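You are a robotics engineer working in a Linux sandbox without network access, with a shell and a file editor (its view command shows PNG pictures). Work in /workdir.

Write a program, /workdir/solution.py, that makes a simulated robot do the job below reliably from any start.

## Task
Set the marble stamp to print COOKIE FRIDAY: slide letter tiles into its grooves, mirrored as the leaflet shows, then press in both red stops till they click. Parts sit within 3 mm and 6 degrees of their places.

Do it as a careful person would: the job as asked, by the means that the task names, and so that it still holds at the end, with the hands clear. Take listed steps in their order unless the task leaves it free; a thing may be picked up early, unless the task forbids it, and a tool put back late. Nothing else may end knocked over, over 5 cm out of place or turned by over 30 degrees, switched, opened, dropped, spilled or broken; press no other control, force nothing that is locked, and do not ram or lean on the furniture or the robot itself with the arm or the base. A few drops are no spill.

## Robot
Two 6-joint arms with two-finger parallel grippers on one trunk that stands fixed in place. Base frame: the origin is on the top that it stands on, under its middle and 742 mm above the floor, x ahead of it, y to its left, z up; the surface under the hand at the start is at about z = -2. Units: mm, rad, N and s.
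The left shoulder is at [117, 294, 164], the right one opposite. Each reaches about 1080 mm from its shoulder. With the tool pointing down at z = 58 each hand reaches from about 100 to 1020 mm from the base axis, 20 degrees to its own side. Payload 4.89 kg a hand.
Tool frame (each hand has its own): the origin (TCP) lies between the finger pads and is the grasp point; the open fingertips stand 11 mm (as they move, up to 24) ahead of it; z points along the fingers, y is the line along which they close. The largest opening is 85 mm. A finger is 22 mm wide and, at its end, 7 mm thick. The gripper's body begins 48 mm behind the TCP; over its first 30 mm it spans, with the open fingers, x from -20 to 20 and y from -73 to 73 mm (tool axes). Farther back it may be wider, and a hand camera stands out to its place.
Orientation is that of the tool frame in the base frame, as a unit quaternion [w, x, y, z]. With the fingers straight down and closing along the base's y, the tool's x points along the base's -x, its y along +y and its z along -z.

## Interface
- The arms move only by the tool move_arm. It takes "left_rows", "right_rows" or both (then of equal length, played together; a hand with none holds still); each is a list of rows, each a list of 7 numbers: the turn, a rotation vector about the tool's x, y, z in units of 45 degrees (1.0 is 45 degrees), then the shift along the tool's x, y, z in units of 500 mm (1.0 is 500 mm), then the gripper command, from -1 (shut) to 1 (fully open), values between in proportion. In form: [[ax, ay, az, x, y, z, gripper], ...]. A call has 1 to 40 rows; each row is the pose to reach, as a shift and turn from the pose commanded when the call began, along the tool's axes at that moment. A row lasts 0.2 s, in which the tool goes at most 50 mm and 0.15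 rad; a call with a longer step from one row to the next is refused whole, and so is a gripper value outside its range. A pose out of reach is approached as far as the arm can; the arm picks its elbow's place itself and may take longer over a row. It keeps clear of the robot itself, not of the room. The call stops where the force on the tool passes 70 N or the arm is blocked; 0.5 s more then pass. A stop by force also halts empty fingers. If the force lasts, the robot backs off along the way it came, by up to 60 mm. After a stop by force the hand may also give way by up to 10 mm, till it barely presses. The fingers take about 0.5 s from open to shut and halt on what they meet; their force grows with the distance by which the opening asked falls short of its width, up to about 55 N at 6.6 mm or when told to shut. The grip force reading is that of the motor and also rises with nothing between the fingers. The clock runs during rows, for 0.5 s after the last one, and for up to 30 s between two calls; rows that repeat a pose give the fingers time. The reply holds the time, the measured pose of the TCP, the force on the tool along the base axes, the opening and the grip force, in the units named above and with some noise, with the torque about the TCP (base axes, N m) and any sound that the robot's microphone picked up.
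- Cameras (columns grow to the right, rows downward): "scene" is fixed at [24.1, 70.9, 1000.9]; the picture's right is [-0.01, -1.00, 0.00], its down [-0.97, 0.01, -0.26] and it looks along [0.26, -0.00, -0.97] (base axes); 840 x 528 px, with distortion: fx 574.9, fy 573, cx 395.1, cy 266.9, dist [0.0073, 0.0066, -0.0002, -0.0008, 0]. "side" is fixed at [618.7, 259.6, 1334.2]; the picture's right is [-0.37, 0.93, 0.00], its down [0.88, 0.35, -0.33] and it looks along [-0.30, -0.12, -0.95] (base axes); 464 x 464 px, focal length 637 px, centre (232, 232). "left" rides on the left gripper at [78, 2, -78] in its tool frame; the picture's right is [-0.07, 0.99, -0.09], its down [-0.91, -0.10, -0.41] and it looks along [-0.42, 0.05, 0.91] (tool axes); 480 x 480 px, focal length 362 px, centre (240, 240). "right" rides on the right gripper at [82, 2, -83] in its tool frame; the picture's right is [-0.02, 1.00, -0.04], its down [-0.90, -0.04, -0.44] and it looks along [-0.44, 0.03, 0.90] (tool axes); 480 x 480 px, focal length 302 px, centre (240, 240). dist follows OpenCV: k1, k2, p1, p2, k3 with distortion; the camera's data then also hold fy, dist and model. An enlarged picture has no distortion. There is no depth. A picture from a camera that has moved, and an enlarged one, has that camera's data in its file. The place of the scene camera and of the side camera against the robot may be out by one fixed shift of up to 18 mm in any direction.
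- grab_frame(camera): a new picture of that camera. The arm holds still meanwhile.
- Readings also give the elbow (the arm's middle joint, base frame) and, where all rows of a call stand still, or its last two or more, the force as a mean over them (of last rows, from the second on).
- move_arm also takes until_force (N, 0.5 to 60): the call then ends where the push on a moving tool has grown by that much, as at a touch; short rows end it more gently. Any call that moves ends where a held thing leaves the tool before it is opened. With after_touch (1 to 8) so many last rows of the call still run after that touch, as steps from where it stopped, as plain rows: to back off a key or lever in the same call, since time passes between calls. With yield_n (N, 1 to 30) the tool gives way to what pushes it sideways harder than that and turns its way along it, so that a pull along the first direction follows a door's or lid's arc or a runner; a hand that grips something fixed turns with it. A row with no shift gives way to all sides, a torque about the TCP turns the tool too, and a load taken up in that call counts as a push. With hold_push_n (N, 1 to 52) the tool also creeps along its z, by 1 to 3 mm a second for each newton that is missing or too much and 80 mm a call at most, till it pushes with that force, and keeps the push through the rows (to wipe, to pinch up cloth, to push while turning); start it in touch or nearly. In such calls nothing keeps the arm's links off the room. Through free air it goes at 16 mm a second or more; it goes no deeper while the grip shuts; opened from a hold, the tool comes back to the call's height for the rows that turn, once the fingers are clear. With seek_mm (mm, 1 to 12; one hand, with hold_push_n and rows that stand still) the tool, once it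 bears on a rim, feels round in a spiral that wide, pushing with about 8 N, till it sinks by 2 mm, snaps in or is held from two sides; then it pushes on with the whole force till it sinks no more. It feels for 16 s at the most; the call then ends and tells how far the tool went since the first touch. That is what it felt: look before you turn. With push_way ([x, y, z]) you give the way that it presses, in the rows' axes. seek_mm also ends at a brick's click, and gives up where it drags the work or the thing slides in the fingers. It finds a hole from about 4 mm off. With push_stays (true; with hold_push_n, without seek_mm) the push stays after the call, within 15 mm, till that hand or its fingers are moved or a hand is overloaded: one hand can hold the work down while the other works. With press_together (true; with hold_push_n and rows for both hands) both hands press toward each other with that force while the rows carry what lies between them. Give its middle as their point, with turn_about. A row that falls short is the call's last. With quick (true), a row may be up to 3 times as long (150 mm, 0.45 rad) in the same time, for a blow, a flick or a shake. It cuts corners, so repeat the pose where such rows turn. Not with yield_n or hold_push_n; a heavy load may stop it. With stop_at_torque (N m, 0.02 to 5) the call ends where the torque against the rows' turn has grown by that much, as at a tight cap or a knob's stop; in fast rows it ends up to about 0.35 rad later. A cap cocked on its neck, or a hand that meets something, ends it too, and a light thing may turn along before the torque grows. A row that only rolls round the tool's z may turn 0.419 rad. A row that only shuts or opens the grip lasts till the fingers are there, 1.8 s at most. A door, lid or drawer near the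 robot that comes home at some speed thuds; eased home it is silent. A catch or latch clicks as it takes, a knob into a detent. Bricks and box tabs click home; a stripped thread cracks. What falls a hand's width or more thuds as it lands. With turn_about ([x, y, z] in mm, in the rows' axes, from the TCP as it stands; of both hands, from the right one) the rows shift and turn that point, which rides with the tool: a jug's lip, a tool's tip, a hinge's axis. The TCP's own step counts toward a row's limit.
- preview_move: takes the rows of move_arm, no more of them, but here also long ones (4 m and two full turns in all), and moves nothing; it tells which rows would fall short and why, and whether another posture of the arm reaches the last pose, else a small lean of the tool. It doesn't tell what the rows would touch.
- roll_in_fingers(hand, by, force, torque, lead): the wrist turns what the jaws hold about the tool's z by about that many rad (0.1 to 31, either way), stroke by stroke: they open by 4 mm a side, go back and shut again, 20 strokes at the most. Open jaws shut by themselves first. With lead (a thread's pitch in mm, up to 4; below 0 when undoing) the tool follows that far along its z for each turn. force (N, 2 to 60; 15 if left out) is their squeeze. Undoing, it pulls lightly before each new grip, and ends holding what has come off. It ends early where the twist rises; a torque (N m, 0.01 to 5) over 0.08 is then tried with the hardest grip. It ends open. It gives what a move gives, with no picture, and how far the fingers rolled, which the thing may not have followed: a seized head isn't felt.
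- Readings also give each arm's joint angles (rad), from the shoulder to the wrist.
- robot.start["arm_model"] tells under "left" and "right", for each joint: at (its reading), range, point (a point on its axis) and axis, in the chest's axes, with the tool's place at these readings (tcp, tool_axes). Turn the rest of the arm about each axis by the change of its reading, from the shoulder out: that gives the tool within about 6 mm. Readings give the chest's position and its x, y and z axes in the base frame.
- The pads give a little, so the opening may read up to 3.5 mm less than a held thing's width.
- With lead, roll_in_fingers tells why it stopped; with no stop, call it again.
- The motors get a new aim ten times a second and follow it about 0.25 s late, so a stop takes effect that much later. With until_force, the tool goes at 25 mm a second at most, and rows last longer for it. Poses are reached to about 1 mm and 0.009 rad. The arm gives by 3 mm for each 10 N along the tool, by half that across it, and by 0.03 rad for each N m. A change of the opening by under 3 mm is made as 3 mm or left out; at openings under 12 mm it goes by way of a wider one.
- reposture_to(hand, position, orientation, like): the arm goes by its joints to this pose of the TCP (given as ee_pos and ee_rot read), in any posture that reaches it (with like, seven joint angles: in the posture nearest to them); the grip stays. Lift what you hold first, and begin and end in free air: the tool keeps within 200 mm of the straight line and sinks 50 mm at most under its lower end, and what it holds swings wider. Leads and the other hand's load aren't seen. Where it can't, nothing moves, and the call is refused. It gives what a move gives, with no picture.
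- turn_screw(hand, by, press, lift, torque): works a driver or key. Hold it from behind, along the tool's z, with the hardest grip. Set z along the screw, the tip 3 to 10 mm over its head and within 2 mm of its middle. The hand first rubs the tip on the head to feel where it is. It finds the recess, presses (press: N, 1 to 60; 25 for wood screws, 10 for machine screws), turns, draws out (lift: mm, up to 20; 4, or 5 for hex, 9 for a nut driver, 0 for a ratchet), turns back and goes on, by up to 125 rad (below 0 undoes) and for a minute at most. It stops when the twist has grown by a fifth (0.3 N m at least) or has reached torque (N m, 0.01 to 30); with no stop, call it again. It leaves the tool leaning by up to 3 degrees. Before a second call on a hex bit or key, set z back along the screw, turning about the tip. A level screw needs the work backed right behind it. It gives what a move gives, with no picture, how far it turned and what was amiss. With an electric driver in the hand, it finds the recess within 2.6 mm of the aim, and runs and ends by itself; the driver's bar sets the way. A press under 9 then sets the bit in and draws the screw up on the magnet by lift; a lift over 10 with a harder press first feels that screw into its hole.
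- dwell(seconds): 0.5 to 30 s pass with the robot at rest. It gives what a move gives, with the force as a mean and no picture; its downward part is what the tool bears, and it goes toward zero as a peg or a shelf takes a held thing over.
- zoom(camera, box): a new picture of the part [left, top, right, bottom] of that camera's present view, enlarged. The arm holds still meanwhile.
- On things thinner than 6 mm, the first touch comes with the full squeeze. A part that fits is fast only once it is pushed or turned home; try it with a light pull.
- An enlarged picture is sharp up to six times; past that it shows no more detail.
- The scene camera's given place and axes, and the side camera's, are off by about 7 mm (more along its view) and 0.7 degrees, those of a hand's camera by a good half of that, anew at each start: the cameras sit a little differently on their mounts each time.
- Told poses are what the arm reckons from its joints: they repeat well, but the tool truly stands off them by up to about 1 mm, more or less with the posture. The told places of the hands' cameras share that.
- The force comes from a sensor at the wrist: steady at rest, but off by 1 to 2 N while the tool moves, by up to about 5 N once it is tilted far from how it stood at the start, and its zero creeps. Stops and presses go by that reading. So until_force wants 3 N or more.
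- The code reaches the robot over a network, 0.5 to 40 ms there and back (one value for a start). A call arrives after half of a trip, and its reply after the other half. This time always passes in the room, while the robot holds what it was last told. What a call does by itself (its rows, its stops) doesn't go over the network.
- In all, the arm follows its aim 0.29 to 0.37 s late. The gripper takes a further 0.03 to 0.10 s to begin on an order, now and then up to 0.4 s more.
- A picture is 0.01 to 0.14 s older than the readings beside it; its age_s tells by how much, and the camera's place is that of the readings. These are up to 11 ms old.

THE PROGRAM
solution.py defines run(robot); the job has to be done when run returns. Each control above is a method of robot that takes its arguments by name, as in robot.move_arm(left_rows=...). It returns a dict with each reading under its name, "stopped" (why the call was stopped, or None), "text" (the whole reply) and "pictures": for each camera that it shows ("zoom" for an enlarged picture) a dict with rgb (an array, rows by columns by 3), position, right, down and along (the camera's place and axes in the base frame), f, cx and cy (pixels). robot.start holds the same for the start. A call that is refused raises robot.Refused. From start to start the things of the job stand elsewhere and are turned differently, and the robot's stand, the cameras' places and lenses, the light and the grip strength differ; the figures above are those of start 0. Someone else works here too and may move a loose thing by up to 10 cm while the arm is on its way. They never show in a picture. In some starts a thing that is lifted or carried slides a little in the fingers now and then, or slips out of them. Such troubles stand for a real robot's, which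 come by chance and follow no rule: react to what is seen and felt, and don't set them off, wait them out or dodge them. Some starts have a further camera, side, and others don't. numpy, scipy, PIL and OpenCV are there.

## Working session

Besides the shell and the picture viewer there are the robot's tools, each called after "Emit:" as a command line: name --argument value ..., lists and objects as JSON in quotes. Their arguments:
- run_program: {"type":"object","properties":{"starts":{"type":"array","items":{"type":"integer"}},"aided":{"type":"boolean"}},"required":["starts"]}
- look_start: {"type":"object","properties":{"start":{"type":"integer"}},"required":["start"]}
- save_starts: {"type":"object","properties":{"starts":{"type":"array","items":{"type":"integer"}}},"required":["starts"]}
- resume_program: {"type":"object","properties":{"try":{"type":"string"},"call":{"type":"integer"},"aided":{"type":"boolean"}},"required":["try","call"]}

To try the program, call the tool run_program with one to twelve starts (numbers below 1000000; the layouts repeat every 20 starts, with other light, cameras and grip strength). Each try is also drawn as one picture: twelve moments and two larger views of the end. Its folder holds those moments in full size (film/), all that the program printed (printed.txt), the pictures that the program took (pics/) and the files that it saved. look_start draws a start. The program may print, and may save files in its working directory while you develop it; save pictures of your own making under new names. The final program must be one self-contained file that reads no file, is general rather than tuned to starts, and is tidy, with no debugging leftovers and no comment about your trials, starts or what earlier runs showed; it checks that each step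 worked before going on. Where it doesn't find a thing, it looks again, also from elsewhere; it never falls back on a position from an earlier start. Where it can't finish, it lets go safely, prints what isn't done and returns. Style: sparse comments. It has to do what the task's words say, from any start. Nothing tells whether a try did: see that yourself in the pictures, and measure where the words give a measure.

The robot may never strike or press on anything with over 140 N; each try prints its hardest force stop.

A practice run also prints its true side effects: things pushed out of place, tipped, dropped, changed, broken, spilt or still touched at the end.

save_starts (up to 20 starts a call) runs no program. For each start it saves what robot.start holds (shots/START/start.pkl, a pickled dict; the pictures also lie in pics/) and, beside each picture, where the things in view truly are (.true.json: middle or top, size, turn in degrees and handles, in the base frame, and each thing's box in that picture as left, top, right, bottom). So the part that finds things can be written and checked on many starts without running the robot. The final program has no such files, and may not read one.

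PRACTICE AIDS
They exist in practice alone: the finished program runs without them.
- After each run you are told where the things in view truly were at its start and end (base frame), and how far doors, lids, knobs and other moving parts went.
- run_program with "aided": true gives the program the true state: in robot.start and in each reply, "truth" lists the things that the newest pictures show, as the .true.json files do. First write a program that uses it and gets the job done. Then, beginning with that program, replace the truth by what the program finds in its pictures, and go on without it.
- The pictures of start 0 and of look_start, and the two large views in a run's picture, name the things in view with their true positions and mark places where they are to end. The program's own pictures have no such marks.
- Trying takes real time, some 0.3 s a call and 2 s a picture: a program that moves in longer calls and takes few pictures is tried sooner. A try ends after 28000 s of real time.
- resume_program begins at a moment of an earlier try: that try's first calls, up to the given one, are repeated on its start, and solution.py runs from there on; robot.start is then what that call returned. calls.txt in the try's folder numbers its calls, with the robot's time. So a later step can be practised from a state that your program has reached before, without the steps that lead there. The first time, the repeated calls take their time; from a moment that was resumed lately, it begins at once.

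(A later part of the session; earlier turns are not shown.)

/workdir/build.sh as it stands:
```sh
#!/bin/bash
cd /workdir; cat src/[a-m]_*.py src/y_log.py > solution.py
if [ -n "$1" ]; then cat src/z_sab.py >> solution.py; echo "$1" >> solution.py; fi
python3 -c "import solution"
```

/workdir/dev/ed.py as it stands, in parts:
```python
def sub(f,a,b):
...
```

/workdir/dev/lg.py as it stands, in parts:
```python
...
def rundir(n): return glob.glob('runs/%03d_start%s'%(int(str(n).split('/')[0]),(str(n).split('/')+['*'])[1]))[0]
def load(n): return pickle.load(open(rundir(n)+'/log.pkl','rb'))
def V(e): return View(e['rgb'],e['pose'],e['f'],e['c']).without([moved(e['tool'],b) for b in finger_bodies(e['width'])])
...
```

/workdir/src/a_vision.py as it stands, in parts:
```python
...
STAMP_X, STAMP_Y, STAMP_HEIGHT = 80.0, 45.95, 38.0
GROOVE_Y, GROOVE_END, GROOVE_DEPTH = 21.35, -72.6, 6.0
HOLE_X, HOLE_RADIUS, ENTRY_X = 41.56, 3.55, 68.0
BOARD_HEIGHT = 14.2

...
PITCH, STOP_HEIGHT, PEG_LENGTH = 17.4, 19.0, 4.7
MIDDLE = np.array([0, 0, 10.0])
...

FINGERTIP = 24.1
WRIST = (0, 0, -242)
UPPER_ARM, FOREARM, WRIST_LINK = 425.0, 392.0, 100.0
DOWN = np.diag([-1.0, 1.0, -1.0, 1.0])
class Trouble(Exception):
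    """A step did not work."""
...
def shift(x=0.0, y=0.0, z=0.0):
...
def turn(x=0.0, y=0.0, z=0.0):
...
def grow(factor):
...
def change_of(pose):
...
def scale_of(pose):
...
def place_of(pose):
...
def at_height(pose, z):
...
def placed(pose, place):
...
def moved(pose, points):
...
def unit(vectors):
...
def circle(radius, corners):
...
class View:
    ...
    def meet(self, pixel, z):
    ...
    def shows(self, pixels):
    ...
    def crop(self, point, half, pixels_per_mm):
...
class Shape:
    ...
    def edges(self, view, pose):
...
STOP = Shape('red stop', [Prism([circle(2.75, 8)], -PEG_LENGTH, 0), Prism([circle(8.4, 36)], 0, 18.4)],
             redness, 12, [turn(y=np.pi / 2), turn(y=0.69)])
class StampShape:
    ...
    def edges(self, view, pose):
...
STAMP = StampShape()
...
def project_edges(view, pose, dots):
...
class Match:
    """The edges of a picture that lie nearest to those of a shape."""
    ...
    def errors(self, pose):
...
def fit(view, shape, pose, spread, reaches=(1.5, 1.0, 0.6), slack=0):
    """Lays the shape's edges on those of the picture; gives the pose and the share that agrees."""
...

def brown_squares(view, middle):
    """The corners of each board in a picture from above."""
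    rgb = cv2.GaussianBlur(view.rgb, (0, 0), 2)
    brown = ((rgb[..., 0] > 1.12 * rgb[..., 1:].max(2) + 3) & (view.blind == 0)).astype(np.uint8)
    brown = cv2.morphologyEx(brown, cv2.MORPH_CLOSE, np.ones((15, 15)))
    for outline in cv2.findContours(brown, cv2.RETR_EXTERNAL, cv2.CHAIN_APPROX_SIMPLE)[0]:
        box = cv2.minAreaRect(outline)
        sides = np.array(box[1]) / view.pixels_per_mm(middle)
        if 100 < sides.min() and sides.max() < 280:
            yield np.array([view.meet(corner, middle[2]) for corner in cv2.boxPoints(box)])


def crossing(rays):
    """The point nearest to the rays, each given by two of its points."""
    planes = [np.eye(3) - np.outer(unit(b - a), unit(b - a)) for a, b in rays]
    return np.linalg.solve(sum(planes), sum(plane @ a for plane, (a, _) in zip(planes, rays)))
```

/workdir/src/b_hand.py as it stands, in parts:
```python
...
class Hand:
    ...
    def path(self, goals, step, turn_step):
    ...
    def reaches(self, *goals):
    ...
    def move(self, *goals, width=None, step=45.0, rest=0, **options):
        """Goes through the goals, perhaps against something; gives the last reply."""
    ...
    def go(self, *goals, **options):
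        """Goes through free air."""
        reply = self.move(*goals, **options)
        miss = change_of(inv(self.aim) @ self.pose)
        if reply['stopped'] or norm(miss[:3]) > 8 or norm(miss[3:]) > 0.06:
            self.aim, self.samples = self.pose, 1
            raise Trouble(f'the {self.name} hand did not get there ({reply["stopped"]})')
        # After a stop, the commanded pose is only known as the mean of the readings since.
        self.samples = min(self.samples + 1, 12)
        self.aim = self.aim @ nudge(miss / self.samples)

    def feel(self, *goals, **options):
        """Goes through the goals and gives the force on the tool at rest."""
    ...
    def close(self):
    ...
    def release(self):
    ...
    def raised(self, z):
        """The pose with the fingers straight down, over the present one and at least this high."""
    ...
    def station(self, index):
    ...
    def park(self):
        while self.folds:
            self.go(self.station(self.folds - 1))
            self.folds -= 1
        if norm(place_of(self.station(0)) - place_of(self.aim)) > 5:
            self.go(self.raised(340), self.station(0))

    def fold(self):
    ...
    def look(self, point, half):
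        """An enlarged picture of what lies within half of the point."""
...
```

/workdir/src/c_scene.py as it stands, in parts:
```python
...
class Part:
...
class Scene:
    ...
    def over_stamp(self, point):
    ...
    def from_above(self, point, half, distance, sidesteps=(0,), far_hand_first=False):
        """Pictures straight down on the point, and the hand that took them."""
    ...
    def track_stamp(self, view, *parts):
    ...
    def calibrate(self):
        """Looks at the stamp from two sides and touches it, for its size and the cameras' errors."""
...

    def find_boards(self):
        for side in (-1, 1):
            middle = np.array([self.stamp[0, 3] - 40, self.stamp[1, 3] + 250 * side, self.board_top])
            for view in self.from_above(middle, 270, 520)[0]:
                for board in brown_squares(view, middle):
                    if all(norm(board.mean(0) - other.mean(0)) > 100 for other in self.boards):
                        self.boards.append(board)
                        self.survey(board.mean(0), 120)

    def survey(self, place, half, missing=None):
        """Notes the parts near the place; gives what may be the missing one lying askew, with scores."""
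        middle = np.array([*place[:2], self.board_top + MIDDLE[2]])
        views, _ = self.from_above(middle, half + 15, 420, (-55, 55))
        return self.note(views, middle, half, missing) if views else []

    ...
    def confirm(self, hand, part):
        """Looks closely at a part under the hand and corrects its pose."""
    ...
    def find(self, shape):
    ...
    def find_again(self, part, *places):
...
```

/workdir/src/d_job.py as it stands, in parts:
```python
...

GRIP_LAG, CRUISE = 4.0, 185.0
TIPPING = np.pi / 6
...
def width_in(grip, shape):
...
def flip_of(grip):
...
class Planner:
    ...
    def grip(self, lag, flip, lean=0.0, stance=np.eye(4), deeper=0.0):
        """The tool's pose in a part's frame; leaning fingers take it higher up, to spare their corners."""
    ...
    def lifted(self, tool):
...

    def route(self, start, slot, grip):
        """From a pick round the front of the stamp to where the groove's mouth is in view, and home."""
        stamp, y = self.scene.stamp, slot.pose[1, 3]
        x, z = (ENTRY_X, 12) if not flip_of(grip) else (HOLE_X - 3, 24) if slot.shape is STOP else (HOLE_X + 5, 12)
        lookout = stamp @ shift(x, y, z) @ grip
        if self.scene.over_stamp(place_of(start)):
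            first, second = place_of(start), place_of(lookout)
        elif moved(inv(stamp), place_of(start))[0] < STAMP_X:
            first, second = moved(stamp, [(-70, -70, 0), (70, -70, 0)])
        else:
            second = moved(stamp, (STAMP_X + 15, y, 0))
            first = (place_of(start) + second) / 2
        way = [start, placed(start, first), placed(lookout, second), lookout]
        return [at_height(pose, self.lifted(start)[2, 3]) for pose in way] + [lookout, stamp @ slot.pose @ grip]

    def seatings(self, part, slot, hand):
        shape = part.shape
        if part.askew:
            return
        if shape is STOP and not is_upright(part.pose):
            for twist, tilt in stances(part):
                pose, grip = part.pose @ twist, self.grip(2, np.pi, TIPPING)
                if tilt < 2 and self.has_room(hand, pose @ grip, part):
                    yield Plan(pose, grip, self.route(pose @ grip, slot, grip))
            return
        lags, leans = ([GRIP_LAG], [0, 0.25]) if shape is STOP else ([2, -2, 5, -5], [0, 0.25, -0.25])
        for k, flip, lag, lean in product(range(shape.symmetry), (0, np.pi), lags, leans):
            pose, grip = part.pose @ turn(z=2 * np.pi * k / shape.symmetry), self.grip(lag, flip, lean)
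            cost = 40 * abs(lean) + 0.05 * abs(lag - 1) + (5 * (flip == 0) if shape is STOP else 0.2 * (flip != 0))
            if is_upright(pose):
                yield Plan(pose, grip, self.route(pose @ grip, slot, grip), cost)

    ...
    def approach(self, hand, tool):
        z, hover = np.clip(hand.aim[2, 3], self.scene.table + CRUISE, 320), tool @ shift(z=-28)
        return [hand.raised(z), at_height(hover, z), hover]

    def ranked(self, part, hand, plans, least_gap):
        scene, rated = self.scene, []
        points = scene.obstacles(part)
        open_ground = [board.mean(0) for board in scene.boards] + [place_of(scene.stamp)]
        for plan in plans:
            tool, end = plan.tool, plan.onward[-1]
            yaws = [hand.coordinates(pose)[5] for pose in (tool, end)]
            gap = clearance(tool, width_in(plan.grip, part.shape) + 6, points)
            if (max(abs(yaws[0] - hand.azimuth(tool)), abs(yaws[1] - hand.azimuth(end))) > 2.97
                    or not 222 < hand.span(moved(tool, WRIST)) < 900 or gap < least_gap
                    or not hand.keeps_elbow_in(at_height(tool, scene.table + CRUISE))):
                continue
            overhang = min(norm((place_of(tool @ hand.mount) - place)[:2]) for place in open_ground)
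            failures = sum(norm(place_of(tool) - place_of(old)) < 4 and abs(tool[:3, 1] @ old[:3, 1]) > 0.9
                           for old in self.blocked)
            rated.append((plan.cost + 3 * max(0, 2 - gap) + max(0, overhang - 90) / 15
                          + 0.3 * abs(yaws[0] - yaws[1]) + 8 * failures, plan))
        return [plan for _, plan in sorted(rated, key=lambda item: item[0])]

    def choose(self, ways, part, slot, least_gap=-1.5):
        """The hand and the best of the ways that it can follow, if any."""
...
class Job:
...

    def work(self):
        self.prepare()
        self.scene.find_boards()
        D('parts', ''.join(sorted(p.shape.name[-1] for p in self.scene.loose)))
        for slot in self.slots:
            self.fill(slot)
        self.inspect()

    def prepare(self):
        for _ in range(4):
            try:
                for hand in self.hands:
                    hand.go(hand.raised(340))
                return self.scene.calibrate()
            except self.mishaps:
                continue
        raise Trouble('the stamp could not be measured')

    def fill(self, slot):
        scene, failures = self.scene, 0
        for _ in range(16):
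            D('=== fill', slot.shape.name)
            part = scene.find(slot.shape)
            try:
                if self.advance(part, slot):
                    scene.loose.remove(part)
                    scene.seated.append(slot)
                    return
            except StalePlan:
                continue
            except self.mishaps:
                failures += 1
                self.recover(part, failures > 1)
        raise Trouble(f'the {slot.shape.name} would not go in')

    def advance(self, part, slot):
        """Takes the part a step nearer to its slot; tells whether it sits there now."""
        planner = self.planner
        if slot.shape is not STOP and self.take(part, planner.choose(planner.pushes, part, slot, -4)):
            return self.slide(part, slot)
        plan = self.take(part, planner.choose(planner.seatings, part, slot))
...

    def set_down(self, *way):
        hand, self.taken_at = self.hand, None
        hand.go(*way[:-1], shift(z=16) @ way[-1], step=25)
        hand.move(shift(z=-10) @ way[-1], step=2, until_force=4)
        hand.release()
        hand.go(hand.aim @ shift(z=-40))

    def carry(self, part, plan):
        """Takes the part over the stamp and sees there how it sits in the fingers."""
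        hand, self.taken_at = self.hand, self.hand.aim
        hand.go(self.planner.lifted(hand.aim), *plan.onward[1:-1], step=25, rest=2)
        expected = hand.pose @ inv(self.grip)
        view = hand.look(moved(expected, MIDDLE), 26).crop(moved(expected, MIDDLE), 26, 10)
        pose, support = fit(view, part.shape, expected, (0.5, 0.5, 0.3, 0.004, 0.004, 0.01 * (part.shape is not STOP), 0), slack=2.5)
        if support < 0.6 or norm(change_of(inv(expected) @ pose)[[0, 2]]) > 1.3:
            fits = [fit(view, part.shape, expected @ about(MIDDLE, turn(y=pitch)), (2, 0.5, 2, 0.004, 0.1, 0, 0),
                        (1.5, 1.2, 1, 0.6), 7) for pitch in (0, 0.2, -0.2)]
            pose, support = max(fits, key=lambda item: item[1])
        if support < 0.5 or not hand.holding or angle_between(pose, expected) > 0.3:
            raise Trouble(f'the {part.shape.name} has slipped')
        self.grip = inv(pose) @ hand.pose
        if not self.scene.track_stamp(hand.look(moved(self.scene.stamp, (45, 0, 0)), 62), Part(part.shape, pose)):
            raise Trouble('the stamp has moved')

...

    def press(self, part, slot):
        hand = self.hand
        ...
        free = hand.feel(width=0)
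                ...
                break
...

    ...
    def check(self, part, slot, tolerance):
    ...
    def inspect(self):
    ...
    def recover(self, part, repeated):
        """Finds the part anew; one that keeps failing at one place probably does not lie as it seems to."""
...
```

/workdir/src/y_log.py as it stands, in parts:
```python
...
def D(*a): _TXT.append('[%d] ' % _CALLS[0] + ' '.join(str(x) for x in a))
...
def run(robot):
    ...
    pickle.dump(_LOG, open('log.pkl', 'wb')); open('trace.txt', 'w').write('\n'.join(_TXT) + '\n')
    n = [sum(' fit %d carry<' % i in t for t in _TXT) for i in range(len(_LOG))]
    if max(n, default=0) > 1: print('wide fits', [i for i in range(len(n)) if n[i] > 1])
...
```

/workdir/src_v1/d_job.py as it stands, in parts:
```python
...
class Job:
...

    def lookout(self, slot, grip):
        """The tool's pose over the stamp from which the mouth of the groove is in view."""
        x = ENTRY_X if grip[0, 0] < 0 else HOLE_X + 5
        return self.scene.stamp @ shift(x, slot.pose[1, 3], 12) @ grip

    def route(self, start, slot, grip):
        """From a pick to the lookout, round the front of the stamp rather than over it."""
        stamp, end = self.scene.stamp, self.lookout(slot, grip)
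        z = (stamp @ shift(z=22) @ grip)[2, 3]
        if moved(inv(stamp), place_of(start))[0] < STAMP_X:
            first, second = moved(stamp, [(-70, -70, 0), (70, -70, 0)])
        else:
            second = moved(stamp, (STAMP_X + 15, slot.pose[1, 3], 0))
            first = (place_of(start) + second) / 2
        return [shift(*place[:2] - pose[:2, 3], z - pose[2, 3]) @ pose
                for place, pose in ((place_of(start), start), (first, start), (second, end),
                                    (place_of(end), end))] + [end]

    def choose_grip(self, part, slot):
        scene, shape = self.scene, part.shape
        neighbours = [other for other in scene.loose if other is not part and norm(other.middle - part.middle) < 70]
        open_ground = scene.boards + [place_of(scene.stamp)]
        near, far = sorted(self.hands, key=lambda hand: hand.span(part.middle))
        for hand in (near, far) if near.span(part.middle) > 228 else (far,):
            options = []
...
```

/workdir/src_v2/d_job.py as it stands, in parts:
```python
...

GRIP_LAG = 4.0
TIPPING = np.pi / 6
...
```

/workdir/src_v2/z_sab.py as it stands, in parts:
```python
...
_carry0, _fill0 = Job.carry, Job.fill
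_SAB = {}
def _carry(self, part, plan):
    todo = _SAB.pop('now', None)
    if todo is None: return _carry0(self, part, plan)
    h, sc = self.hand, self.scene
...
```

```bash
cd /workdir && cp -r src src_v3 && PYTHONPATH=dev python3 - <<'EOF'
from ed import sub
def between(f,a,b,new):
    f='src/'+f; t=open(f).read(); i=t.index(a); j=t.index(b,i); open(f,'w').write(t[:i]+new+t[j:])
between('a_vision.py','def brown_squares','def crossing','''def brown_square(view, middle, side):
    """The corners of the board that lies near the middle of a picture from above, if any."""
    rgb = cv2.GaussianBlur(view.rgb, (0, 0), 2)
    best, least = None, 70
    for ratio in (1.0, 1.06, 1.12, 1.2, 1.3):
        brown = ((rgb[..., 0] > ratio * rgb[..., 1:].max(2) + 3) & (view.blind == 0)).astype(np.uint8)
        brown = cv2.morphologyEx(brown, cv2.MORPH_CLOSE, np.ones((15, 15)))
        for outline in cv2.findContours(brown, cv2.RETR_EXTERNAL, cv2.CHAIN_APPROX_SIMPLE)[0]:
            corners = np.array([view.meet(pixel, middle[2]) for pixel in cv2.boxPoints(cv2.minAreaRect(outline))])
            misfit = abs(norm(corners[:2] - corners[1:3], axis=1) - side).sum()
            if misfit < least and norm(corners.mean(0) - middle) < 200:
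                best, least = corners, misfit
    return best


''')
sub('a_vision.py','BOARD_HEIGHT = 14.2','BOARD_SIDE, BOARD_HEIGHT = 180.0, 14.2')
between('c_scene.py','    def find_boards','    def survey','''    def find_boards(self):
        self.boards = []
        for side in (-1, 1):
            middle = np.array([self.stamp[0, 3] - 40, self.stamp[1, 3] + 250 * side, self.board_top])
            for view in self.from_above(middle, 270, 520)[0]:
                board = brown_square(view, middle, BOARD_SIDE * self.scale)
                D('board', board is None or board.mean(0).round())
                if board is not None:
                    self.boards.append(board)
                    self.survey(board.mean(0), 120)

''')
sub('b_hand.py','''            self.go(self.raised(340), self.station(0))
''','''            way = [self.raised(340), self.station(0)]
            if self.side * self.aim[1, 3] < 0 and not self.reaches(*way):
                low = self.raised(CRUISE)
                midway = placed(low, (280, 0, low[2, 3]))
                way = [low, midway, at_height(midway, 340), self.station(0)]
            self.go(*way)
''')
sub('d_job.py','GRIP_LAG, CRUISE = 4.0, 185.0','GRIP_LAG = 4.0')
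sub('a_vision.py','FINGERTIP = 24.1\n','FINGERTIP, FINGER_WIDTH, CRUISE = 24.1, 22.0, 180.0\n')
sub('d_job.py','at_height(tool, scene.table + CRUISE)','at_height(tool, CRUISE)')
sub('d_job.py','self.scene.table + CRUISE, 320','CRUISE, 320')
sub('b_hand.py','''        self.samples = min(self.samples + 1, 12)
''','''        self.samples = min(self.samples + 1, 2 if abs(miss[:3]).max() > 1.3 else 6)
''')
between('d_job.py','    def route(self','    def seatings','''    def lookout(self, slot, grip):
        """From here the camera sees both the held part and the way into its groove."""
        x, z = (ENTRY_X, 12) if not flip_of(grip) else (HOLE_X - 3, 24) if slot.shape is STOP else (HOLE_X + 5, 12)
        return self.scene.stamp @ shift(x, slot.pose[1, 3], z) @ grip

    def pusher(self, flip):
        """The pose of the shut fingers against a tile's back, in the tile's frame."""
        behind = shift(FINGER_WIDTH / 2, 0, FINGERTIP + 3.5) @ turn(z=flip) @ DOWN
        return shift(PITCH / 2) @ grow(1 / self.scene.scale) @ behind

    def route(self, start, slot, grip):
        """From a pick round the front of the stamp to the lookout, and home."""
        stamp, lookout = self.scene.stamp, self.lookout(slot, grip)
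        if self.scene.over_stamp(place_of(start)):
            first, second = place_of(start), place_of(lookout)
        elif moved(inv(stamp), place_of(start))[0] < STAMP_X:
            first, second = moved(stamp, [(-70, -70, 0), (70, -70, 0)])
        else:
            second = moved(stamp, (STAMP_X + 15, slot.pose[1, 3], 0))
            first = (place_of(start) + second) / 2
        way = [start, placed(start, first), placed(lookout, second), lookout]
        return [at_height(pose, self.lifted(start)[2, 3]) for pose in way] + [lookout, stamp @ slot.pose @ grip]

''')
between('d_job.py','    def work(self','    def set_down','''    def work(self):
        self.prepare()
        D('parts', ''.join(sorted(p.shape.name[-1] for p in self.scene.loose)))
        for slot in self.slots:
            self.fill(slot)
        self.inspect()

    def prepare(self):
        for _ in range(4):
            try:
                for hand in self.hands:
                    hand.go(hand.raised(340))
                self.scene.calibrate()
                return self.scene.find_boards()
            except self.mishaps:
                continue
        raise Trouble('the stamp could not be measured')

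    def fill(self, slot):
        scene, part, lost, failures = self.scene, None, False, 0
        for _ in range(20):
            D('=== fill', slot.shape.name)
            try:
                if lost:
                    self.recover(part, failures > 1)
                part, lost = scene.find(slot.shape), False
                if self.advance(part, slot):
                    scene.loose.remove(part)
                    scene.seated.append(slot)
                    return
            except StalePlan:
                continue
            except self.mishaps:
                lost, failures = part is not None, failures + 1
                if failures > 8:
                    raise
        raise Trouble(f'the {slot.shape.name} would not go in')

    def advance(self, part, slot):
        """Takes the part a step nearer to its slot; tells whether it sits there now."""
        planner = self.planner
        if slot.shape is not STOP and self.hover(part, planner.choose(planner.pushes, part, slot, -4)):
            return self.slide(part, slot)
        plan = self.hover(part, planner.choose(planner.seatings, part, slot))
        if plan:
            self.take(part)
            self.carry(plan)
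            self.lower(part, slot, plan.grip)
            return self.press(part, slot) if slot.shape is STOP else self.slide(part, slot)
        plan = self.hover(part, planner.choose(planner.tippings, part, slot)
                          or planner.choose(planner.removals, part, slot, -8))
        if not plan:
            raise Trouble(f'the {part.shape.name} is out of reach')
        self.take(part)
        self.set_down(*plan.onward)
        self.scene.find_again(part, place_of(plan.onward[-1]))
        return False

    def hover(self, part, choice):
        if not choice:
            return None
        hand, plan = choice
        self.hand, self.grip, part.pose = hand, plan.grip, plan.pose
        hand.go(*self.planner.approach(hand, plan.tool), rest=2,
                width=width_in(plan.grip, part.shape) + (14 if part.askew else 6))
        if not part.askew:
            self.scene.confirm(hand, part)
        return plan

    def take(self, part):
        hand, tool = self.hand, part.pose @ self.grip
        if hand.move(tool @ shift(z=-20), tool @ shift(z=20 * part.askew), step=4, until_force=6)['stopped']:
            self.planner.blocked.append(tool)
            if not part.askew and norm(place_of(hand.pose) - place_of(tool)) > 3:
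                raise Trouble(f'the fingers do not get round the {part.shape.name}')
            hand.move(hand.aim @ shift(z=-2.5 if part.askew else -0.5))
        hand.close()

''')
between('d_job.py','    def carry(self','    def press','''    def carry(self, plan):
        hand, self.taken_at = self.hand, self.hand.aim
        hand.go(self.planner.lifted(hand.aim), *plan.onward[1:-1], step=25, rest=2)

    def take_aim(self, part, grip):
        """Sees from the lookout how the part sits in the fingers, and where the stamp is."""
        hand, expected = self.hand, self.hand.pose @ inv(grip)
        view = hand.look(moved(expected, MIDDLE), 26).crop(moved(expected, MIDDLE), 26, 10)
        square = part.shape is not STOP
        pose, support = fit(view, part.shape, expected, (0.5, 0.5, 0.3, 0.004, 0.004, 0.01 * square, 0), slack=2.5)
        if support < 0.6 or norm(change_of(inv(expected) @ pose)[[0, 2]]) > 1.1:
            spread = (0.5 if square else 0.1, 0.5, 4, 0.004, 0.05 * square, 0, 0)
            fits = [fit(view, part.shape, expected @ shift(z=-sag), spread, (1.5, 1.2, 1, 0.6), 2) for sag in (0, 3, 7)]
            pose, support = max(fits, key=lambda item: item[1])
        if support < 0.5 or not hand.holding:
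            raise Trouble(f'the {part.shape.name} has slipped')
        self.grip = inv(pose) @ hand.pose
        if not self.scene.track_stamp(hand.look(moved(self.scene.stamp, (45, 0, 0)), 62), Part(part.shape, pose)):
            raise Trouble('the stamp has moved')

    def lower(self, part, slot, grip):
        """Feels a tile into the mouth of its groove, or a stop into its hole, and lets go."""
        hand = self.hand
        if slot.shape is STOP:
            x, heights, trial, last = HOLE_X, (24, 8), 2.0, 1.3
            offsets = [(0, 0), (0, 0), *circle(1.2, 6), *circle(2.2, 8)]
        else:
            x, heights, trial, last = ENTRY_X, (12, 8), 3.5, 0.3
            offsets = [(0, 0), (2, 0), (2, 0.7), (2, -0.7), (2, 1.4), (2, -1.4)]
        hand.clicked = False
        for offset in offsets:
            self.take_aim(part, grip)
            pose = self.scene.stamp @ shift(x, slot.pose[1, 3], -GROOVE_DEPTH) @ shift(*offset)
            above = [pose @ shift(z=z) @ self.grip for z in heights]
            free = hand.feel(*above, step=8)
            if (hand.feel(pose @ shift(z=trial) @ self.grip, step=2.5) - free)[2] < 3.2 or hand.clicked:
                break
            hand.go(above[0], self.planner.lookout(slot, self.grip), step=8, rest=2)
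        else:
            raise Trouble(f'the {part.shape.name} does not go in')
        if not hand.holding:
            raise Trouble(f'the {part.shape.name} has slipped')
        hand.move(pose @ shift(z=last) @ self.grip)
        part.pose, self.taken_at = pose, None
        hand.release()

    def slide(self, part, slot):
        """Pushes a tile along its groove with the shut fingers, till it is felt to bear on something."""
        hand, home, pusher = self.hand, self.scene.stamp @ slot.pose, self.planner.pusher(flip_of(self.grip))
        way, back = moved(inv(home), place_of(part.pose))[0], unit(home[:3, 0])
        hand.go(home @ shift(way + 6, 0, 5) @ pusher, step=15)
        forces = [hand.feel(width=0) @ back]
        for left in [*np.arange(way - 6, 3, -14)[:2], *np.arange(way - 50, 8, -30), *np.arange(2, -4.5, -1)]:
            forces.append(hand.feel(home @ shift(left) @ pusher, step=5 if len(forces) < 3 else 10) @ back)
            part.pose = home @ shift(left)
            if forces[-1] > np.median(forces[:-1]) + 1.3:
                break
        D('slid', '%.0f' % left, np.round(forces, 1))
        hand.go(shift(*3 * back) @ hand.aim, shift(*3 * back) @ shift(z=25) @ hand.aim, step=15)
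        if left > 2:
            raise Trouble(f'the {part.shape.name} sticks')
        hand.go(shift(z=60) @ home @ self.planner.grip(GRIP_LAG, flip_of(pusher)), width=25, rest=2)
        return self.check(part, slot, 1.8)

''')
sub('y_log.py',"' fit %d carry<' % i","' fit %d take_aim<' % i")
sub('z_sab.py','def _carry(self, part, plan):','def _carry(self, plan):\n    part = _SAB.get("part")')
sub('z_sab.py','_carry0(self, part, plan)','_carry0(self, plan)')
open('src/z_sab.py','a').write('''_take0 = Job.take
def _take(self, part): _SAB['part'] = part; return _take0(self, part)
Job.take = _take
''')
EOF
cat >> dev/ed.py <<'EOF'
def between(f,a,b,new):
    f='/workdir/src/'+f; t=open(f).read(); i=t.index(a); j=t.index(b,i); open(f,'w').write(t[:i]+new+t[j:])
EOF
./build.sh
cat > dev/t8.py <<'EOF'
import sys; sys.path.insert(0,'dev')
from lg import *
for d in sorted(glob.glob('runs/01[89]_*')):
    L=pickle.load(open(d+'/log.pkl','rb')); o=[]; b=[]
    for i,e in enumerate(L):
        if 'find_boards' in e['who']:
            s=scale_of(L[11]['fits'][0]['pose']); c=brown_square(V(e),e['point'],180*s); b.append(None if c is None else (norm(c[:2]-c[1:3],axis=1)/s).round().tolist())
        for f in e['fits']:
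            if f['name']=='stamp' and 'track' in f['who'] and f['support']>.5:
                v=V(e); v.blind=np.unpackbits(f['blind']).reshape(v.blind.shape)
                dots=STAMP.edges(v,f['pose']); dots=dots[v.shows(project_edges(v,f['pose'],dots)[0])]; n=(abs(dots[:,4])>.6).sum()
                m=Match(v,STAMP,f['pose'],.7); ok=(abs(m.errors(f['pose']))<max(.3,.8/m.gain))&(abs(m.dots[:,4])>.6)
                if n<8 or ok.sum()/n<.6: o.append('%d%s %d/%d'%(i,e['who'][:3],ok.sum(),n))
    print(d[5:],b,o)
EOF
OMP_NUM_THREADS=1 python3 dev/t8.py
```

```text
018_start13 [[180.0, 180.0], [181.0, 182.0]] ['57che 4/18', '63che 7/7', '85car 0/0', '86che 0/0']
018_start14 [[179.0, 180.0], [179.0, 179.0]] ['108car 0/0', '109che 0/0']
018_start2 [[181.0, 181.0], [181.0, 180.0]] ['36sli 0/0', '66sli 0/0', '67che 22/37', '99car 0/0', '100che 0/0', '101fro 33/85']
018_start8 [[180.0, 181.0], [182.0, 181.0]] ['89car 0/0', '90che 0/0', '92fro 50/85']
019_start1 [[179.0, 178.0], [180.0, 179.0]] ['85che 0/0']
019_start10 [[179.0, 181.0], [179.0, 179.0]] ['85che 0/0']
019_start11 [[181.0, 181.0], [179.0, 181.0]] ['90che 0/0']
019_start12 [[183.0, 181.0], [178.0, 180.0]] ['90che 0/0']
019_start4 [[180.0, 180.0]] []
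019_start5 [[179.0, 179.0], [181.0, 181.0]] ['66sli 9/24', '114che 0/0']
019_start6 [[182.0, 180.0], [179.0, 180.0]] ['22che 11/20', '85che 0/0']
019_start7 [[182.0, 183.0], [181.0, 181.0]] []
```

Emit:
run_program --starts '[4,5,7,16,17,18]'

```text
start 4: the program ran to its end; ended at 662 s after 457 calls; force stops 0; side effects: none; picture: runs/020_start4/film.png
truly, at the start (base frame, mm): letter e tile middle [258.0, -280.0, 21.0], turned -64.0 degrees; letter i tile middle [258.0, 346.0, 21.0], turned 128.0 degrees; letter k tile middle [156.0, -262.0, 21.0], turned -121.0 degrees; letter o tile middle [216.0, -222.0, 21.0], turned 48.0 degrees; letter o tile middle [239.0, 250.0, 21.0], turned -94.0 degrees; letter c tile middle [209.0, -282.0, 21.0], turned -73.0 degrees; letter y tile middle [308.0, -183.0, 21.0], turned -91.0 degrees; letter a tile middle [249.0, -143.0, 21.0], turned 73.0 degrees; letter d tile middle [188.0, 247.0, 21.0], turned -69.0 degrees; letter i tile middle [235.0, 307.0, 21.0], turned 160.0 degrees; letter r tile middle [283.0, 301.0, 21.0], turned 64.0 degrees; letter f tile middle [313.0, 330.0, 21.0], turned -165.0 degrees; red stop middle [192.0, 288.0, 18.0], turned 76.0 degrees; red stop middle [181.0, -208.0, 18.0], turned -132.0 degrees; cookie stamp leaflet middle [490.0, 13.0, 126.0], turned -95.0 degrees; letter t tile middle [301.0, 235.0, 21.0], turned -89.0 degrees
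truly, at the end (base frame, mm): letter e tile middle [301.0, 73.0, 38.0], turned -103.0 degrees; letter i tile middle [250.0, 33.0, 38.0], turned 77.0 degrees; letter k tile middle [293.0, 40.0, 38.0], turned -103.0 degrees; letter o tile middle [286.0, 8.0, 38.0], turned 77.0 degrees; letter o tile middle [289.0, 24.0, 38.0], turned -103.0 degrees; letter c tile middle [282.0, -8.0, 38.0], turned -103.0 degrees; letter y tile middle [261.0, 82.0, 38.0], turned -103.0 degrees; letter a tile middle [257.0, 66.0, 38.0], turned -103.0 degrees; letter d tile middle [254.0, 49.0, 38.0], turned -103.0 degrees; letter i tile middle [297.0, 56.0, 38.0], turned 77.0 degrees; letter r tile middle [246.0, 17.0, 38.0], turned -103.0 degrees; letter f tile middle [242.0, 1.0, 38.0], turned -103.0 degrees; red stop middle [238.0, -17.0, 35.0], turned 30.0 degrees; red stop middle [278.0, -26.0, 35.0], turned 77.0 degrees
Done: all tiles are set and both stops have clicked.
wide fits [55]

start 5: the program ran to its end; ended at 746 s after 501 calls; force stops 0; side effects: none; picture: runs/020_start5/film.png
truly, at the start (base frame, mm): letter e tile middle [368.0, -256.0, 14.0], turned -47.0 degrees; letter i tile middle [200.0, 189.0, 14.0], turned 53.0 degrees; letter k tile middle [431.0, -305.0, 14.0], turned -160.0 degrees; letter o tile middle [312.0, 156.0, 14.0], turned -123.0 degrees; letter o tile middle [307.0, -378.0, 14.0], turned 99.0 degrees; letter c tile middle [252.0, 241.0, 14.0], turned -150.0 degrees; letter y tile middle [326.0, 283.0, 14.0], turned 50.0 degrees; letter a tile middle [252.0, 278.0, 14.0], turned 95.0 degrees; letter d tile middle [431.0, -246.0, 14.0], turned -84.0 degrees; letter i tile middle [347.0, -364.0, 14.0],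 turned -47.0 degrees; letter r tile middle [376.0, -311.0, 14.0], turned 69.0 degrees; letter f tile middle [259.0, 167.0, 14.0], turned 27.0 degrees; red stop middle [306.0, -314.0, 11.0], turned -113.0 degrees; red stop middle [200.0, 236.0, 11.0], turned 34.0 degrees; cookie stamp leaflet middle [564.0, 35.0, 117.0], turned -86.0 degrees; salt drum middle [575.0, -497.0, 83.0], turned 99.0 degrees
truly, at the end (base frame, mm): letter e tile middle [348.0, 85.0, 31.0], turned -96.0 degrees; letter i tile middle [346.0, 68.0, 31.0], turned 83.0 degrees; letter k tile middle [345.0, 51.0, 31.0], turned -97.0 degrees; letter o tile middle [343.0, 35.0, 31.0], turned -96.0 degrees; letter o tile middle [341.0, 18.0, 31.0], turned 84.0 degrees; letter c tile middle [339.0, 2.0, 31.0], turned -97.0 degrees; letter y tile middle [308.0, 89.0, 31.0], turned -96.0 degrees; letter a tile middle [306.0, 72.0, 31.0], turned -96.0 degrees; letter d tile middle [304.0, 56.0, 31.0], turned -96.0 degrees; letter i tile middle [302.0, 39.0, 31.0], turned -96.0 degrees; letter r tile middle [300.0, 23.0, 31.0], turned -96.0 degrees; letter f tile middle [298.0, 6.0, 31.0], turned -96.0 degrees; red stop middle [296.0, -11.0, 28.0], turned -125.0 degrees; red stop middle [337.0, -16.0, 28.0], turned 13.0 degrees
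Done: all tiles are set and both stops have clicked.
wide fits [67]
[78] TROUBLE slide<advance the tile E sticks
[263] TROUBLE slide<advance the tile C sticks

start 7: the program ran to its end; ended at 631 s after 421 calls; force stops 0; side effects: none; picture: runs/020_start7/film.png
truly, at the start (base frame, mm): letter e tile middle [352.0, -259.0, 24.0], turned -19.0 degrees; letter i tile middle [343.0, -357.0, 24.0], turned -83.0 degrees; letter k tile middle [264.0, -374.0, 24.0], turned 121.0 degrees; letter o tile middle [399.0, 208.0, 24.0], turned -38.0 degrees; letter o tile middle [293.0, 181.0, 24.0], turned -114.0 degrees; letter c tile middle [386.0, -362.0, 24.0], turned -145.0 degrees; letter y tile middle [415.0, -255.0, 24.0], turned -136.0 degrees; letter a tile middle [355.0, 254.0, 24.0], turned 20.0 degrees; letter d tile middle [436.0, 246.0, 24.0], turned -107.0 degrees; letter i tile middle [362.0, 137.0, 24.0], turned 146.0 degrees; letter r tile middle [341.0, -300.0, 24.0], turned 37.0 degrees; letter f tile middle [351.0, 197.0, 24.0], turned -174.0 degrees; red stop middle [306.0, 224.0, 20.0], turned -168.0 degrees; red stop middle [278.0, -305.0, 20.0], turned -53.0 degrees; cookie stamp leaflet middle [618.0, -9.0, 123.0], turned -97.0 degrees; letter t tile middle [409.0, 148.0, 24.0], turned -100.0 degrees
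truly, at the end (base frame, mm): letter e tile middle [447.0, -3.0, 41.0], turned -127.0 degrees; letter i tile middle [381.0, -19.0, 41.0], turned -127.0 degrees; letter k tile middle [426.0, -31.0, 41.0], turned -127.0 degrees; letter o tile middle [404.0, -59.0, 41.0], turned -127.0 degrees; letter o tile middle [415.0, -45.0, 41.0], turned -127.0 degrees; letter c tile middle [394.0, -73.0, 41.0], turned -127.0 degrees; letter y tile middle [412.0, 23.0, 41.0], turned -127.0 degrees; letter a tile middle [402.0, 9.0, 41.0], turned -127.0 degrees; letter d tile middle [391.0, -5.0, 41.0], turned -127.0 degrees; letter i tile middle [436.0, -17.0, 41.0], turned 53.0 degrees; letter r tile middle [370.0, -33.0, 41.0], turned -127.0 degrees; letter f tile middle [360.0, -47.0, 41.0], turned -127.0 degrees; red stop middle [383.0, -89.0, 38.0], turned 143.0 degrees; red stop middle [348.0, -63.0, 38.0], turned -87.0 degrees
Done: all tiles are set and both stops have clicked.
wide fits [73]

start 16: the program ran to its end; ended at 726 s after 522 calls; force stops 0; side effects: none; picture: runs/020_start16/film.png
truly, at the start (base frame, mm): letter e tile middle [370.0, -254.0, 19.0], turned -116.0 degrees; letter i tile middle [230.0, 397.0, 19.0], turned -63.0 degrees; letter k tile middle [237.0, 263.0, 19.0], turned 71.0 degrees; letter o tile middle [285.0, -176.0, 19.0], turned 1.0 degrees; letter o tile middle [307.0, -216.0, 19.0], turned -92.0 degrees; letter c tile middle [304.0, -254.0, 19.0], turned 67.0 degrees; letter y tile middle [346.0, -171.0, 19.0], turned 162.0 degrees; letter a tile middle [314.0, 349.0, 19.0], turned 63.0 degrees; letter d tile middle [281.0, 401.0, 19.0], turned -90.0 degrees; letter i tile middle [249.0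, 342.0, 19.0], turned 70.0 degrees; letter r tile middle [260.0, -260.0, 19.0], turned 60.0 degrees; letter f tile middle [267.0, 292.0, 19.0], turned -87.0 degrees; red stop middle [201.0, 315.0, 15.0], turned -167.0 degrees; red stop middle [241.0, -209.0, 15.0], turned 159.0 degrees; cookie stamp leaflet middle [556.0, 170.0, 132.0], turned -76.0 degrees; washing-up liquid middle [477.0, -393.0, 109.0], turned -94.0 degrees
truly, at the end (base frame, mm): letter e tile middle [370.0, 174.0, 35.0], turned -94.0 degrees; letter i tile middle [325.0, 128.0, 35.0], turned -94.0 degrees; letter k tile middle [368.0, 141.0, 35.0], turned -94.0 degrees; letter o tile middle [366.0, 124.0, 35.0], turned -94.0 degrees; letter o tile middle [365.0, 108.0, 35.0], turned -94.0 degrees; letter c tile middle [364.0, 91.0, 35.0], turned -94.0 degrees; letter y tile middle [329.0, 177.0, 35.0], turned -94.0 degrees; letter a tile middle [328.0, 161.0, 35.0], turned -94.0 degrees; letter d tile middle [327.0, 144.0, 35.0], turned -94.0 degrees; letter i tile middle [369.0, 158.0, 35.0], turned 86.0 degrees; letter r tile middle [325.0, 111.0, 35.0], turned -94.0 degrees; letter f tile middle [324.0, 95.0, 35.0], turned -94.0 degrees; red stop middle [363.0, 73.0, 32.0], turned 147.0 degrees; red stop middle [322.0, 77.0, 32.0], turned 155.0 degrees; washing-up liquid middle [477.0, -393.0, 109.0], turned -94.0 degrees; cookie stamp leaflet middle [556.0, 170.0, 132.0], turned -76.0 degrees
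Done: all tiles are set and both stops have clicked.
wide fits [30]
[68] TROUBLE carry<advance the right hand did not get there (stopped in row 16 (right hand): the held thing left the tool; the com

start 17: the program ran to its end; ended at 685 s after 440 calls; force stops 0; side effects: none; picture: runs/020_start17/film.png
truly, at the start (base frame, mm): letter e tile middle [427.0, -259.0, 18.0], turned -88.0 degrees; letter i tile middle [219.0, 373.0, 18.0], turned -64.0 degrees; letter k tile middle [293.0, -285.0, 18.0], turned -122.0 degrees; letter o tile middle [340.0, -293.0, 18.0], turned -168.0 degrees; letter o tile middle [327.0, -244.0, 18.0], turned -165.0 degrees; letter c tile middle [208.0, 220.0, 18.0], turned 72.0 degrees; letter y tile middle [406.0, -142.0, 18.0], turned 52.0 degrees; letter a tile middle [219.0, 309.0, 18.0], turned -101.0 degrees; letter d tile middle [265.0, 382.0, 18.0], turned 106.0 degrees; letter i tile middle [330.0, -189.0, 18.0], turned -3.0 degrees; letter r tile middle [258.0, 262.0, 18.0], turned 106.0 degrees; letter f tile middle [285.0, 312.0, 18.0], turned 111.0 degrees; red stop middle [187.0, 291.0, 15.0], turned 31.0 degrees; red stop middle [289.0, -236.0, 15.0], turned 168.0 degrees; washing-up liquid middle [501.0, -467.0, 107.0], turned -15.0 degrees; cookie stamp leaflet middle [564.0, 83.0, 118.0], turned -89.0 degrees
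truly, at the end (base frame, mm): letter e tile middle [375.0, 133.0, 36.0], turned -113.0 degrees; letter i tile middle [314.0, 101.0, 36.0], turned -112.0 degrees; letter k tile middle [361.0, 101.0, 36.0], turned -113.0 degrees; letter o tile middle [348.0, 68.0, 36.0], turned -113.0 degrees; letter o tile middle [355.0, 84.0, 36.0], turned -113.0 degrees; letter c tile middle [342.0, 51.0, 36.0], turned -113.0 degrees; letter y tile middle [335.0, 150.0, 36.0], turned -113.0 degrees; letter a tile middle [328.0, 133.0, 36.0], turned -113.0 degrees; letter d tile middle [321.0, 117.0, 36.0], turned -112.0 degrees; letter i tile middle [368.0, 117.0, 36.0], turned -113.0 degrees; letter r tile middle [307.0, 84.0, 36.0], turned -112.0 degrees; letter f tile middle [301.0, 68.0, 36.0], turned -112.0 degrees; red stop middle [334.0, 33.0, 33.0], turned -37.0 degrees; red stop middle [293.0, 50.0, 33.0], turned 116.0 degrees; washing-up liquid middle [501.0, -467.0, 107.0], turned -15.0 degrees
Done: all tiles are set and both stops have clicked.
wide fits [51]

start 18: the program ran to its end; ended at 743 s after 477 calls; force stops 0; side effects: none; picture: runs/020_start18/film.png
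truly, at the start (base frame, mm): letter e tile middle [275.0, 279.0, 24.0], turned 11.0 degrees; letter i tile middle [252.0, 350.0, 24.0], turned 128.0 degrees; letter k tile middle [314.0, -252.0, 24.0], turned 46.0 degrees; letter o tile middle [330.0, 270.0, 24.0], turned 133.0 degrees; letter o tile middle [287.0, 217.0, 24.0], turned -72.0 degrees; letter c tile middle [321.0, -192.0, 24.0], turned -55.0 degrees; letter y tile middle [399.0, -139.0, 24.0], turned 14.0 degrees; letter a tile middle [210.0, 211.0, 24.0], turned 95.0 degrees; letter d tile middle [305.0, 353.0, 24.0], turned -151.0 degrees; letter i tile middle [355.0, -251.0, 24.0], turned 35.0 degrees; letter r tile middle [328.0, -146.0, 24.0], turned 103.0 degrees; letter f tile middle [233.0, -269.0, 24.0], turned -21.0 degrees; red stop middle [204.0, 271.0, 21.0], turned -95.0 degrees; red stop middle [250.0, -192.0, 21.0], turned 86.0 degrees; salt drum middle [601.0, -268.0, 91.0], turned -98.0 degrees; cookie stamp leaflet middle [583.0, 144.0, 125.0], turned -81.0 degrees
truly, at the end (base frame, mm): letter e tile middle [378.0, 123.0, 43.0], turned -96.0 degrees; letter i tile middle [327.0, 72.0, 43.0], turned 84.0 degrees; letter k tile middle [374.0, 86.0, 43.0], turned -96.0 degrees; letter o tile middle [371.0, 49.0, 43.0], turned 84.0 degrees; letter o tile middle [372.0, 67.0, 43.0], turned -96.0 degrees; letter c tile middle [369.0, 31.0, 43.0], turned -96.0 degrees; letter y tile middle [333.0, 127.0, 43.0], turned -96.0 degrees; letter a tile middle [331.0, 109.0, 43.0], turned -96.0 degrees; letter d tile middle [329.0, 90.0, 43.0], turned -96.0 degrees; letter i tile middle [376.0, 104.0, 43.0], turned 84.0 degrees; letter r tile middle [325.0, 54.0, 43.0], turned -96.0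 degrees; letter f tile middle [324.0, 35.0, 43.0], turned -96.0 degrees; red stop middle [367.0, 10.0, 39.0], turned -142.0 degrees; red stop middle [321.0, 15.0, 39.0], turned 32.0 degrees; salt drum middle [601.0, -268.0, 91.0], turned -98.0 degrees; cookie stamp leaflet middle [583.0, 144.0, 125.0], turned -81.0 degrees
Done: all tiles are set and both stops have clicked.
[159] TROUBLE slide<advance the tile O sticks
[348] TROUBLE carry<advance the right hand did not get there (stopped in row 4 (right hand): the held thing left the tool; the com
[439] TROUBLE carry<advance the left hand did not get there (stopped in row 5 (left hand): the held thing left the tool; the comma
```

```bash
cd /workdir && cp -r src src_v4; for s in 5 18; do echo == $s; grep " slid " runs/020_start$s/trace.txt | tr -s ' '; done; for s in 4 7 16 17; do grep " slid " runs/020_start$s/trace.txt | tr -d '[]' | awk '{printf "%s:%.1f ", $3, $NF-$(NF-1)}'; echo; done; awk -F'[][]' '$2>=70 && $2<=78' runs/020_start5/trace.txt | cut -c1-150;  awk -F'[][]' '$2>=150 && $2<=159' runs/020_start18/trace.txt | cut -c1-150
```

```text
== 5
[77] slid 126 [-0.4 1.3]
[114] slid 0 [-0.7 0.2 0.4 0.2 0.7 0.9 0.1 0. 1.8]
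[150] slid -4 [-0.3 0.2 0.4 0.5 0.4 0.5 0.5 0.6 0.3 1.4 1.3 1.5]
[175] slid -1 [-0.1 0.5 0.3 0.7 0.6 0.1 1.1 0.5 2.3]
[202] slid -2 [-0.5 0.6 0.2 0.1 0.5 0.6 0.4 1.2 1.9]
[227] slid -1 [-0.3 0.3 0.6 0.4 0.9 0.4 1.3 1.9]
[262] slid 41 [-0.6 0.8]
[296] slid -1 [-0.4 0.3 0.3 -0.3 0.7 0.5 1.8]
[322] slid 0 [-0.6 0.6 0.7 0.5 1.1 0.4 0.2 -0.1 2.1]
[349] slid 0 [-0.2 0.1 0.3 0.4 0.4 0.6 1. 2.7]
[376] slid -2 [-0.6 0.6 0.3 -0.1 0.5 0.5 0.4 0.3 0.6 2.5]
[400] slid -1 [-0.1 0.5 0.3 0.8 1.2 1. 0.9 2.4]
[424] slid -1 [-0.3 0.7 0.1 0.2 0.7 0.6 1.5 2.1]
[449] slid -2 [-0.4 0.7 0.9 0.7 0.6 0.6 0.4 2.8]
== 18
[83] slid 0 [0.4 0. 0.9 0.8 1.1 1.1 0.6 0.1 3. ]
[110] slid -2 [-0.3 0.2 0.2 0.1 0.5 0.2 0.5 0.4 0.5 3.3]
[138] slid -2 [-0.4 0.7 1.2 0.5 0.4 -0.1 0.3 -0.1 -0.2 2.8]
[158] slid 74 [-0.1 1.3]
[183] slid -1 [-0.3 -0.1 -0. 0.4 0.4 0.3 0. 2.1]
[209] slid -1 [0.2 0.4 0.3 0.8 0.4 0.3 1.2 2.8]
[233] slid -1 [-0.3 0.4 0.5 0.4 0.1 0.4 1.9]
[258] slid 0 [-0.8 0.1 0.1 0.2 0.4 0.6 -0.2 -0.1 3. ]
[285] slid -2 [-0.4 0.5 0.1 0.2 0.1 0.7 0.2 0.3 0.4 2.9]
[313] slid -2 [0.2 0.7 0.7 1. 0.8 0.6 0.2 1. 1.1 3.9]
[339] slid -2 [-0.2 0. 0.4 0.8 0.6 0.5 1. 0.8 3.4]
[383] slid -1 [-0.3 -0.1 0.8 0.5 -0.1 0.6 1. 3. ]
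[408] slid -2 [-0.1 0.1 0.3 0.5 0.6 1.1 1. 2.2]
-1:2.5 -1:1.7 -1:1.7 -1:1.9 -2:2.7 -2:2.3 1:2.8 -1:2.3 -1:2.3 1:2.2 -1:1.2 0:2.0 
-2:2.3 -1:2.6 -1:2.3 -1:2.0 -1:1.5 -2:1.5 -1:2.5 -1:1.9 0:1.5 -1:1.4 -2:1.5 -2:2.2 
0:2.0 0:2.1 1:1.7 0:1.9 -2:1.5 -1:0.6 0:1.6 -2:2.2 0:1.1 0:2.3 0:1.8 -3:1.6 
-1:2.6 -1:3.2 -1:2.4 -1:2.1 -2:1.9 -1:2.5 -1:2.3 -1:1.3 -1:1.3 -2:2.0 -1:2.1 -2:2.0 
[70] fit 20 track_stamp<take_aim stamp sup 0.93 d [0.77 0.7  0.  ] [ 0.  0. -0.] -> [321.2  17.7  26.9] -96.5
[71] mv r lower<advance t 96.6 [334.  -50.9  61.2] e [0.19 0.05 0.23] [-5.  0.  3.] F [0.1, 0.1, -0.3] M [0.0, 0.04, -0.01] w 17.6  
[72] mv r lower<advance t 98.3 [334.  -50.9  56.9] e [ 0.08 -0.04 -0.18] [-5.  0.  3.] F [-0.3, -0.1, -0.1] M [0.03, -0.02, 0.0] w 17.6  
[73] mv r lower<advance t 99.2 [334.  -50.9  53.9] e [0.09 0.06 0.06] [-5.  0.  3.] F [-0.1, 0.0, 0.1] M [0.01, 0.02, 0.0] w 17.6  
[74] mv r release<lower t 100.4 [334.  -50.9  53.9] e [0.09 0.06 0.16] [-5.  0.  3.] F [0.2, 0.2, 0.1] M [-0.02, 0.04, 0.0] w 24.3  
[75] mv r slide<advance t 101.5 [331.4 -74.2  53.5] e [ 0.02  0.35 -0.06] [-3.  0.  3.] F [0.0, 0.2, -0.4] M [-0.01, 0.02, -0.03] w 24.3  
[76] mv r slide<advance t 103.1 [331.3 -74.2  53.6] e [-0.08  0.3  -0.05] [-2.  0.  2.] F [0.0, 0.4, -0.6] M [-0.05, 0.03, -0.03] w 0.0  
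[77] mv r slide<advance t 105.0 [332.7 -62.8  48.8] e [ 0.77 -0.24 -0.14] [-3.  0.  3.] F [-0.9, -1.2, -0.5] M [0.17, -0.13, -0.01] w 0.0  
[77] slid 126 [-0.4  1.3]
[78] mv r slide<advance t 106.3 [332.3 -65.8  73.8] e [0.34 0.27 0.06] [-3.  0.  3.] F [0.2, -0.2, -0.6] M [0.04, 0.05, -0.02] w 0.0  
[78] TROUBLE slide<advance the tile E sticks
[78] === fill tile E
[150] fit 31 take_aim<lower tile O sup 0.88 d [ 0.28 -0.57  0.01] [ 0.  -0.   0.1] -> [363.3 -19.4  51.2] -95.5
[151] fit 32 track_stamp<take_aim stamp sup 0.85 d [-1.86 -1.35  0.  ] [0.  0.  0.5] -> [347.2  57.3  38.8] -95.1
[152] mv l lower<advance t 229.2 [364.  -19.1  74.2] e [-0.35 -0.24  0.75] [ 4. -4. -1.] F [-0.3, -0.5, 0.4] M [0.08, -0.04, 0.03] w 19.6  
[153] mv l lower<advance t 230.9 [364.  -19.1  69.4] e [-0.16 -0.36  0.43] [ 4. -4. -1.] F [-0.4, -0.3, 0.9] M [0.05, -0.05, 0.03] w 19.6  
[154] mv l lower<advance t 231.8 [364.  -19.1  66. ] e [-0.16 -0.36  0.1 ] [ 4. -4. -1.] F [-0.2, -0.6, 0.5] M [0.1, -0.03, 0.03] w 19.6  
[155] mv l release<lower t 233.1 [364.  -19.1  66. ] e [-0.16 -0.36  0.1 ] [ 4. -4. -1.] F [-0.1, -0.7, 0.8] M [0.11, -0.01, 0.02] w 26.4  
[156] mv l slide<advance t 234.2 [361.2 -43.9  65.3] e [ 0.11 -0.39  0.63] [ 4. -2.  0.] F [-0.6, 0.0, -0.2] M [-0.01, -0.06, 0.02] w 26.4  
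[157] mv l slide<advance t 235.8 [361.1 -43.9  65.2] e [ 0.19 -0.33  0.52] [ 3. -1.  0.] F [-0.5, 0.1, -0.5] M [-0.02, -0.06, 0.02] w 0.0  
[158] mv l slide<advance t 237.7 [362.3 -31.1  60. ] e [-0.11 -0.51  0.17] [ 4. -4.  0.] F [-0.1, -1.3, 0.1] M [0.19, -0.03, 0.03] w 0.0  
[158] slid 74 [-0.1  1.3]
[159] mv l slide<advance t 239.0 [362.1 -34.1  85. ] e [ 0.3  -0.38  0.07] [ 4. -4.  0.] F [-0.3, 0.0, -1.1] M [0.0, -0.03, 0.01] w 0.0  
[159] TROUBLE slide<advance the tile O sticks
[159] === fill tile O
```

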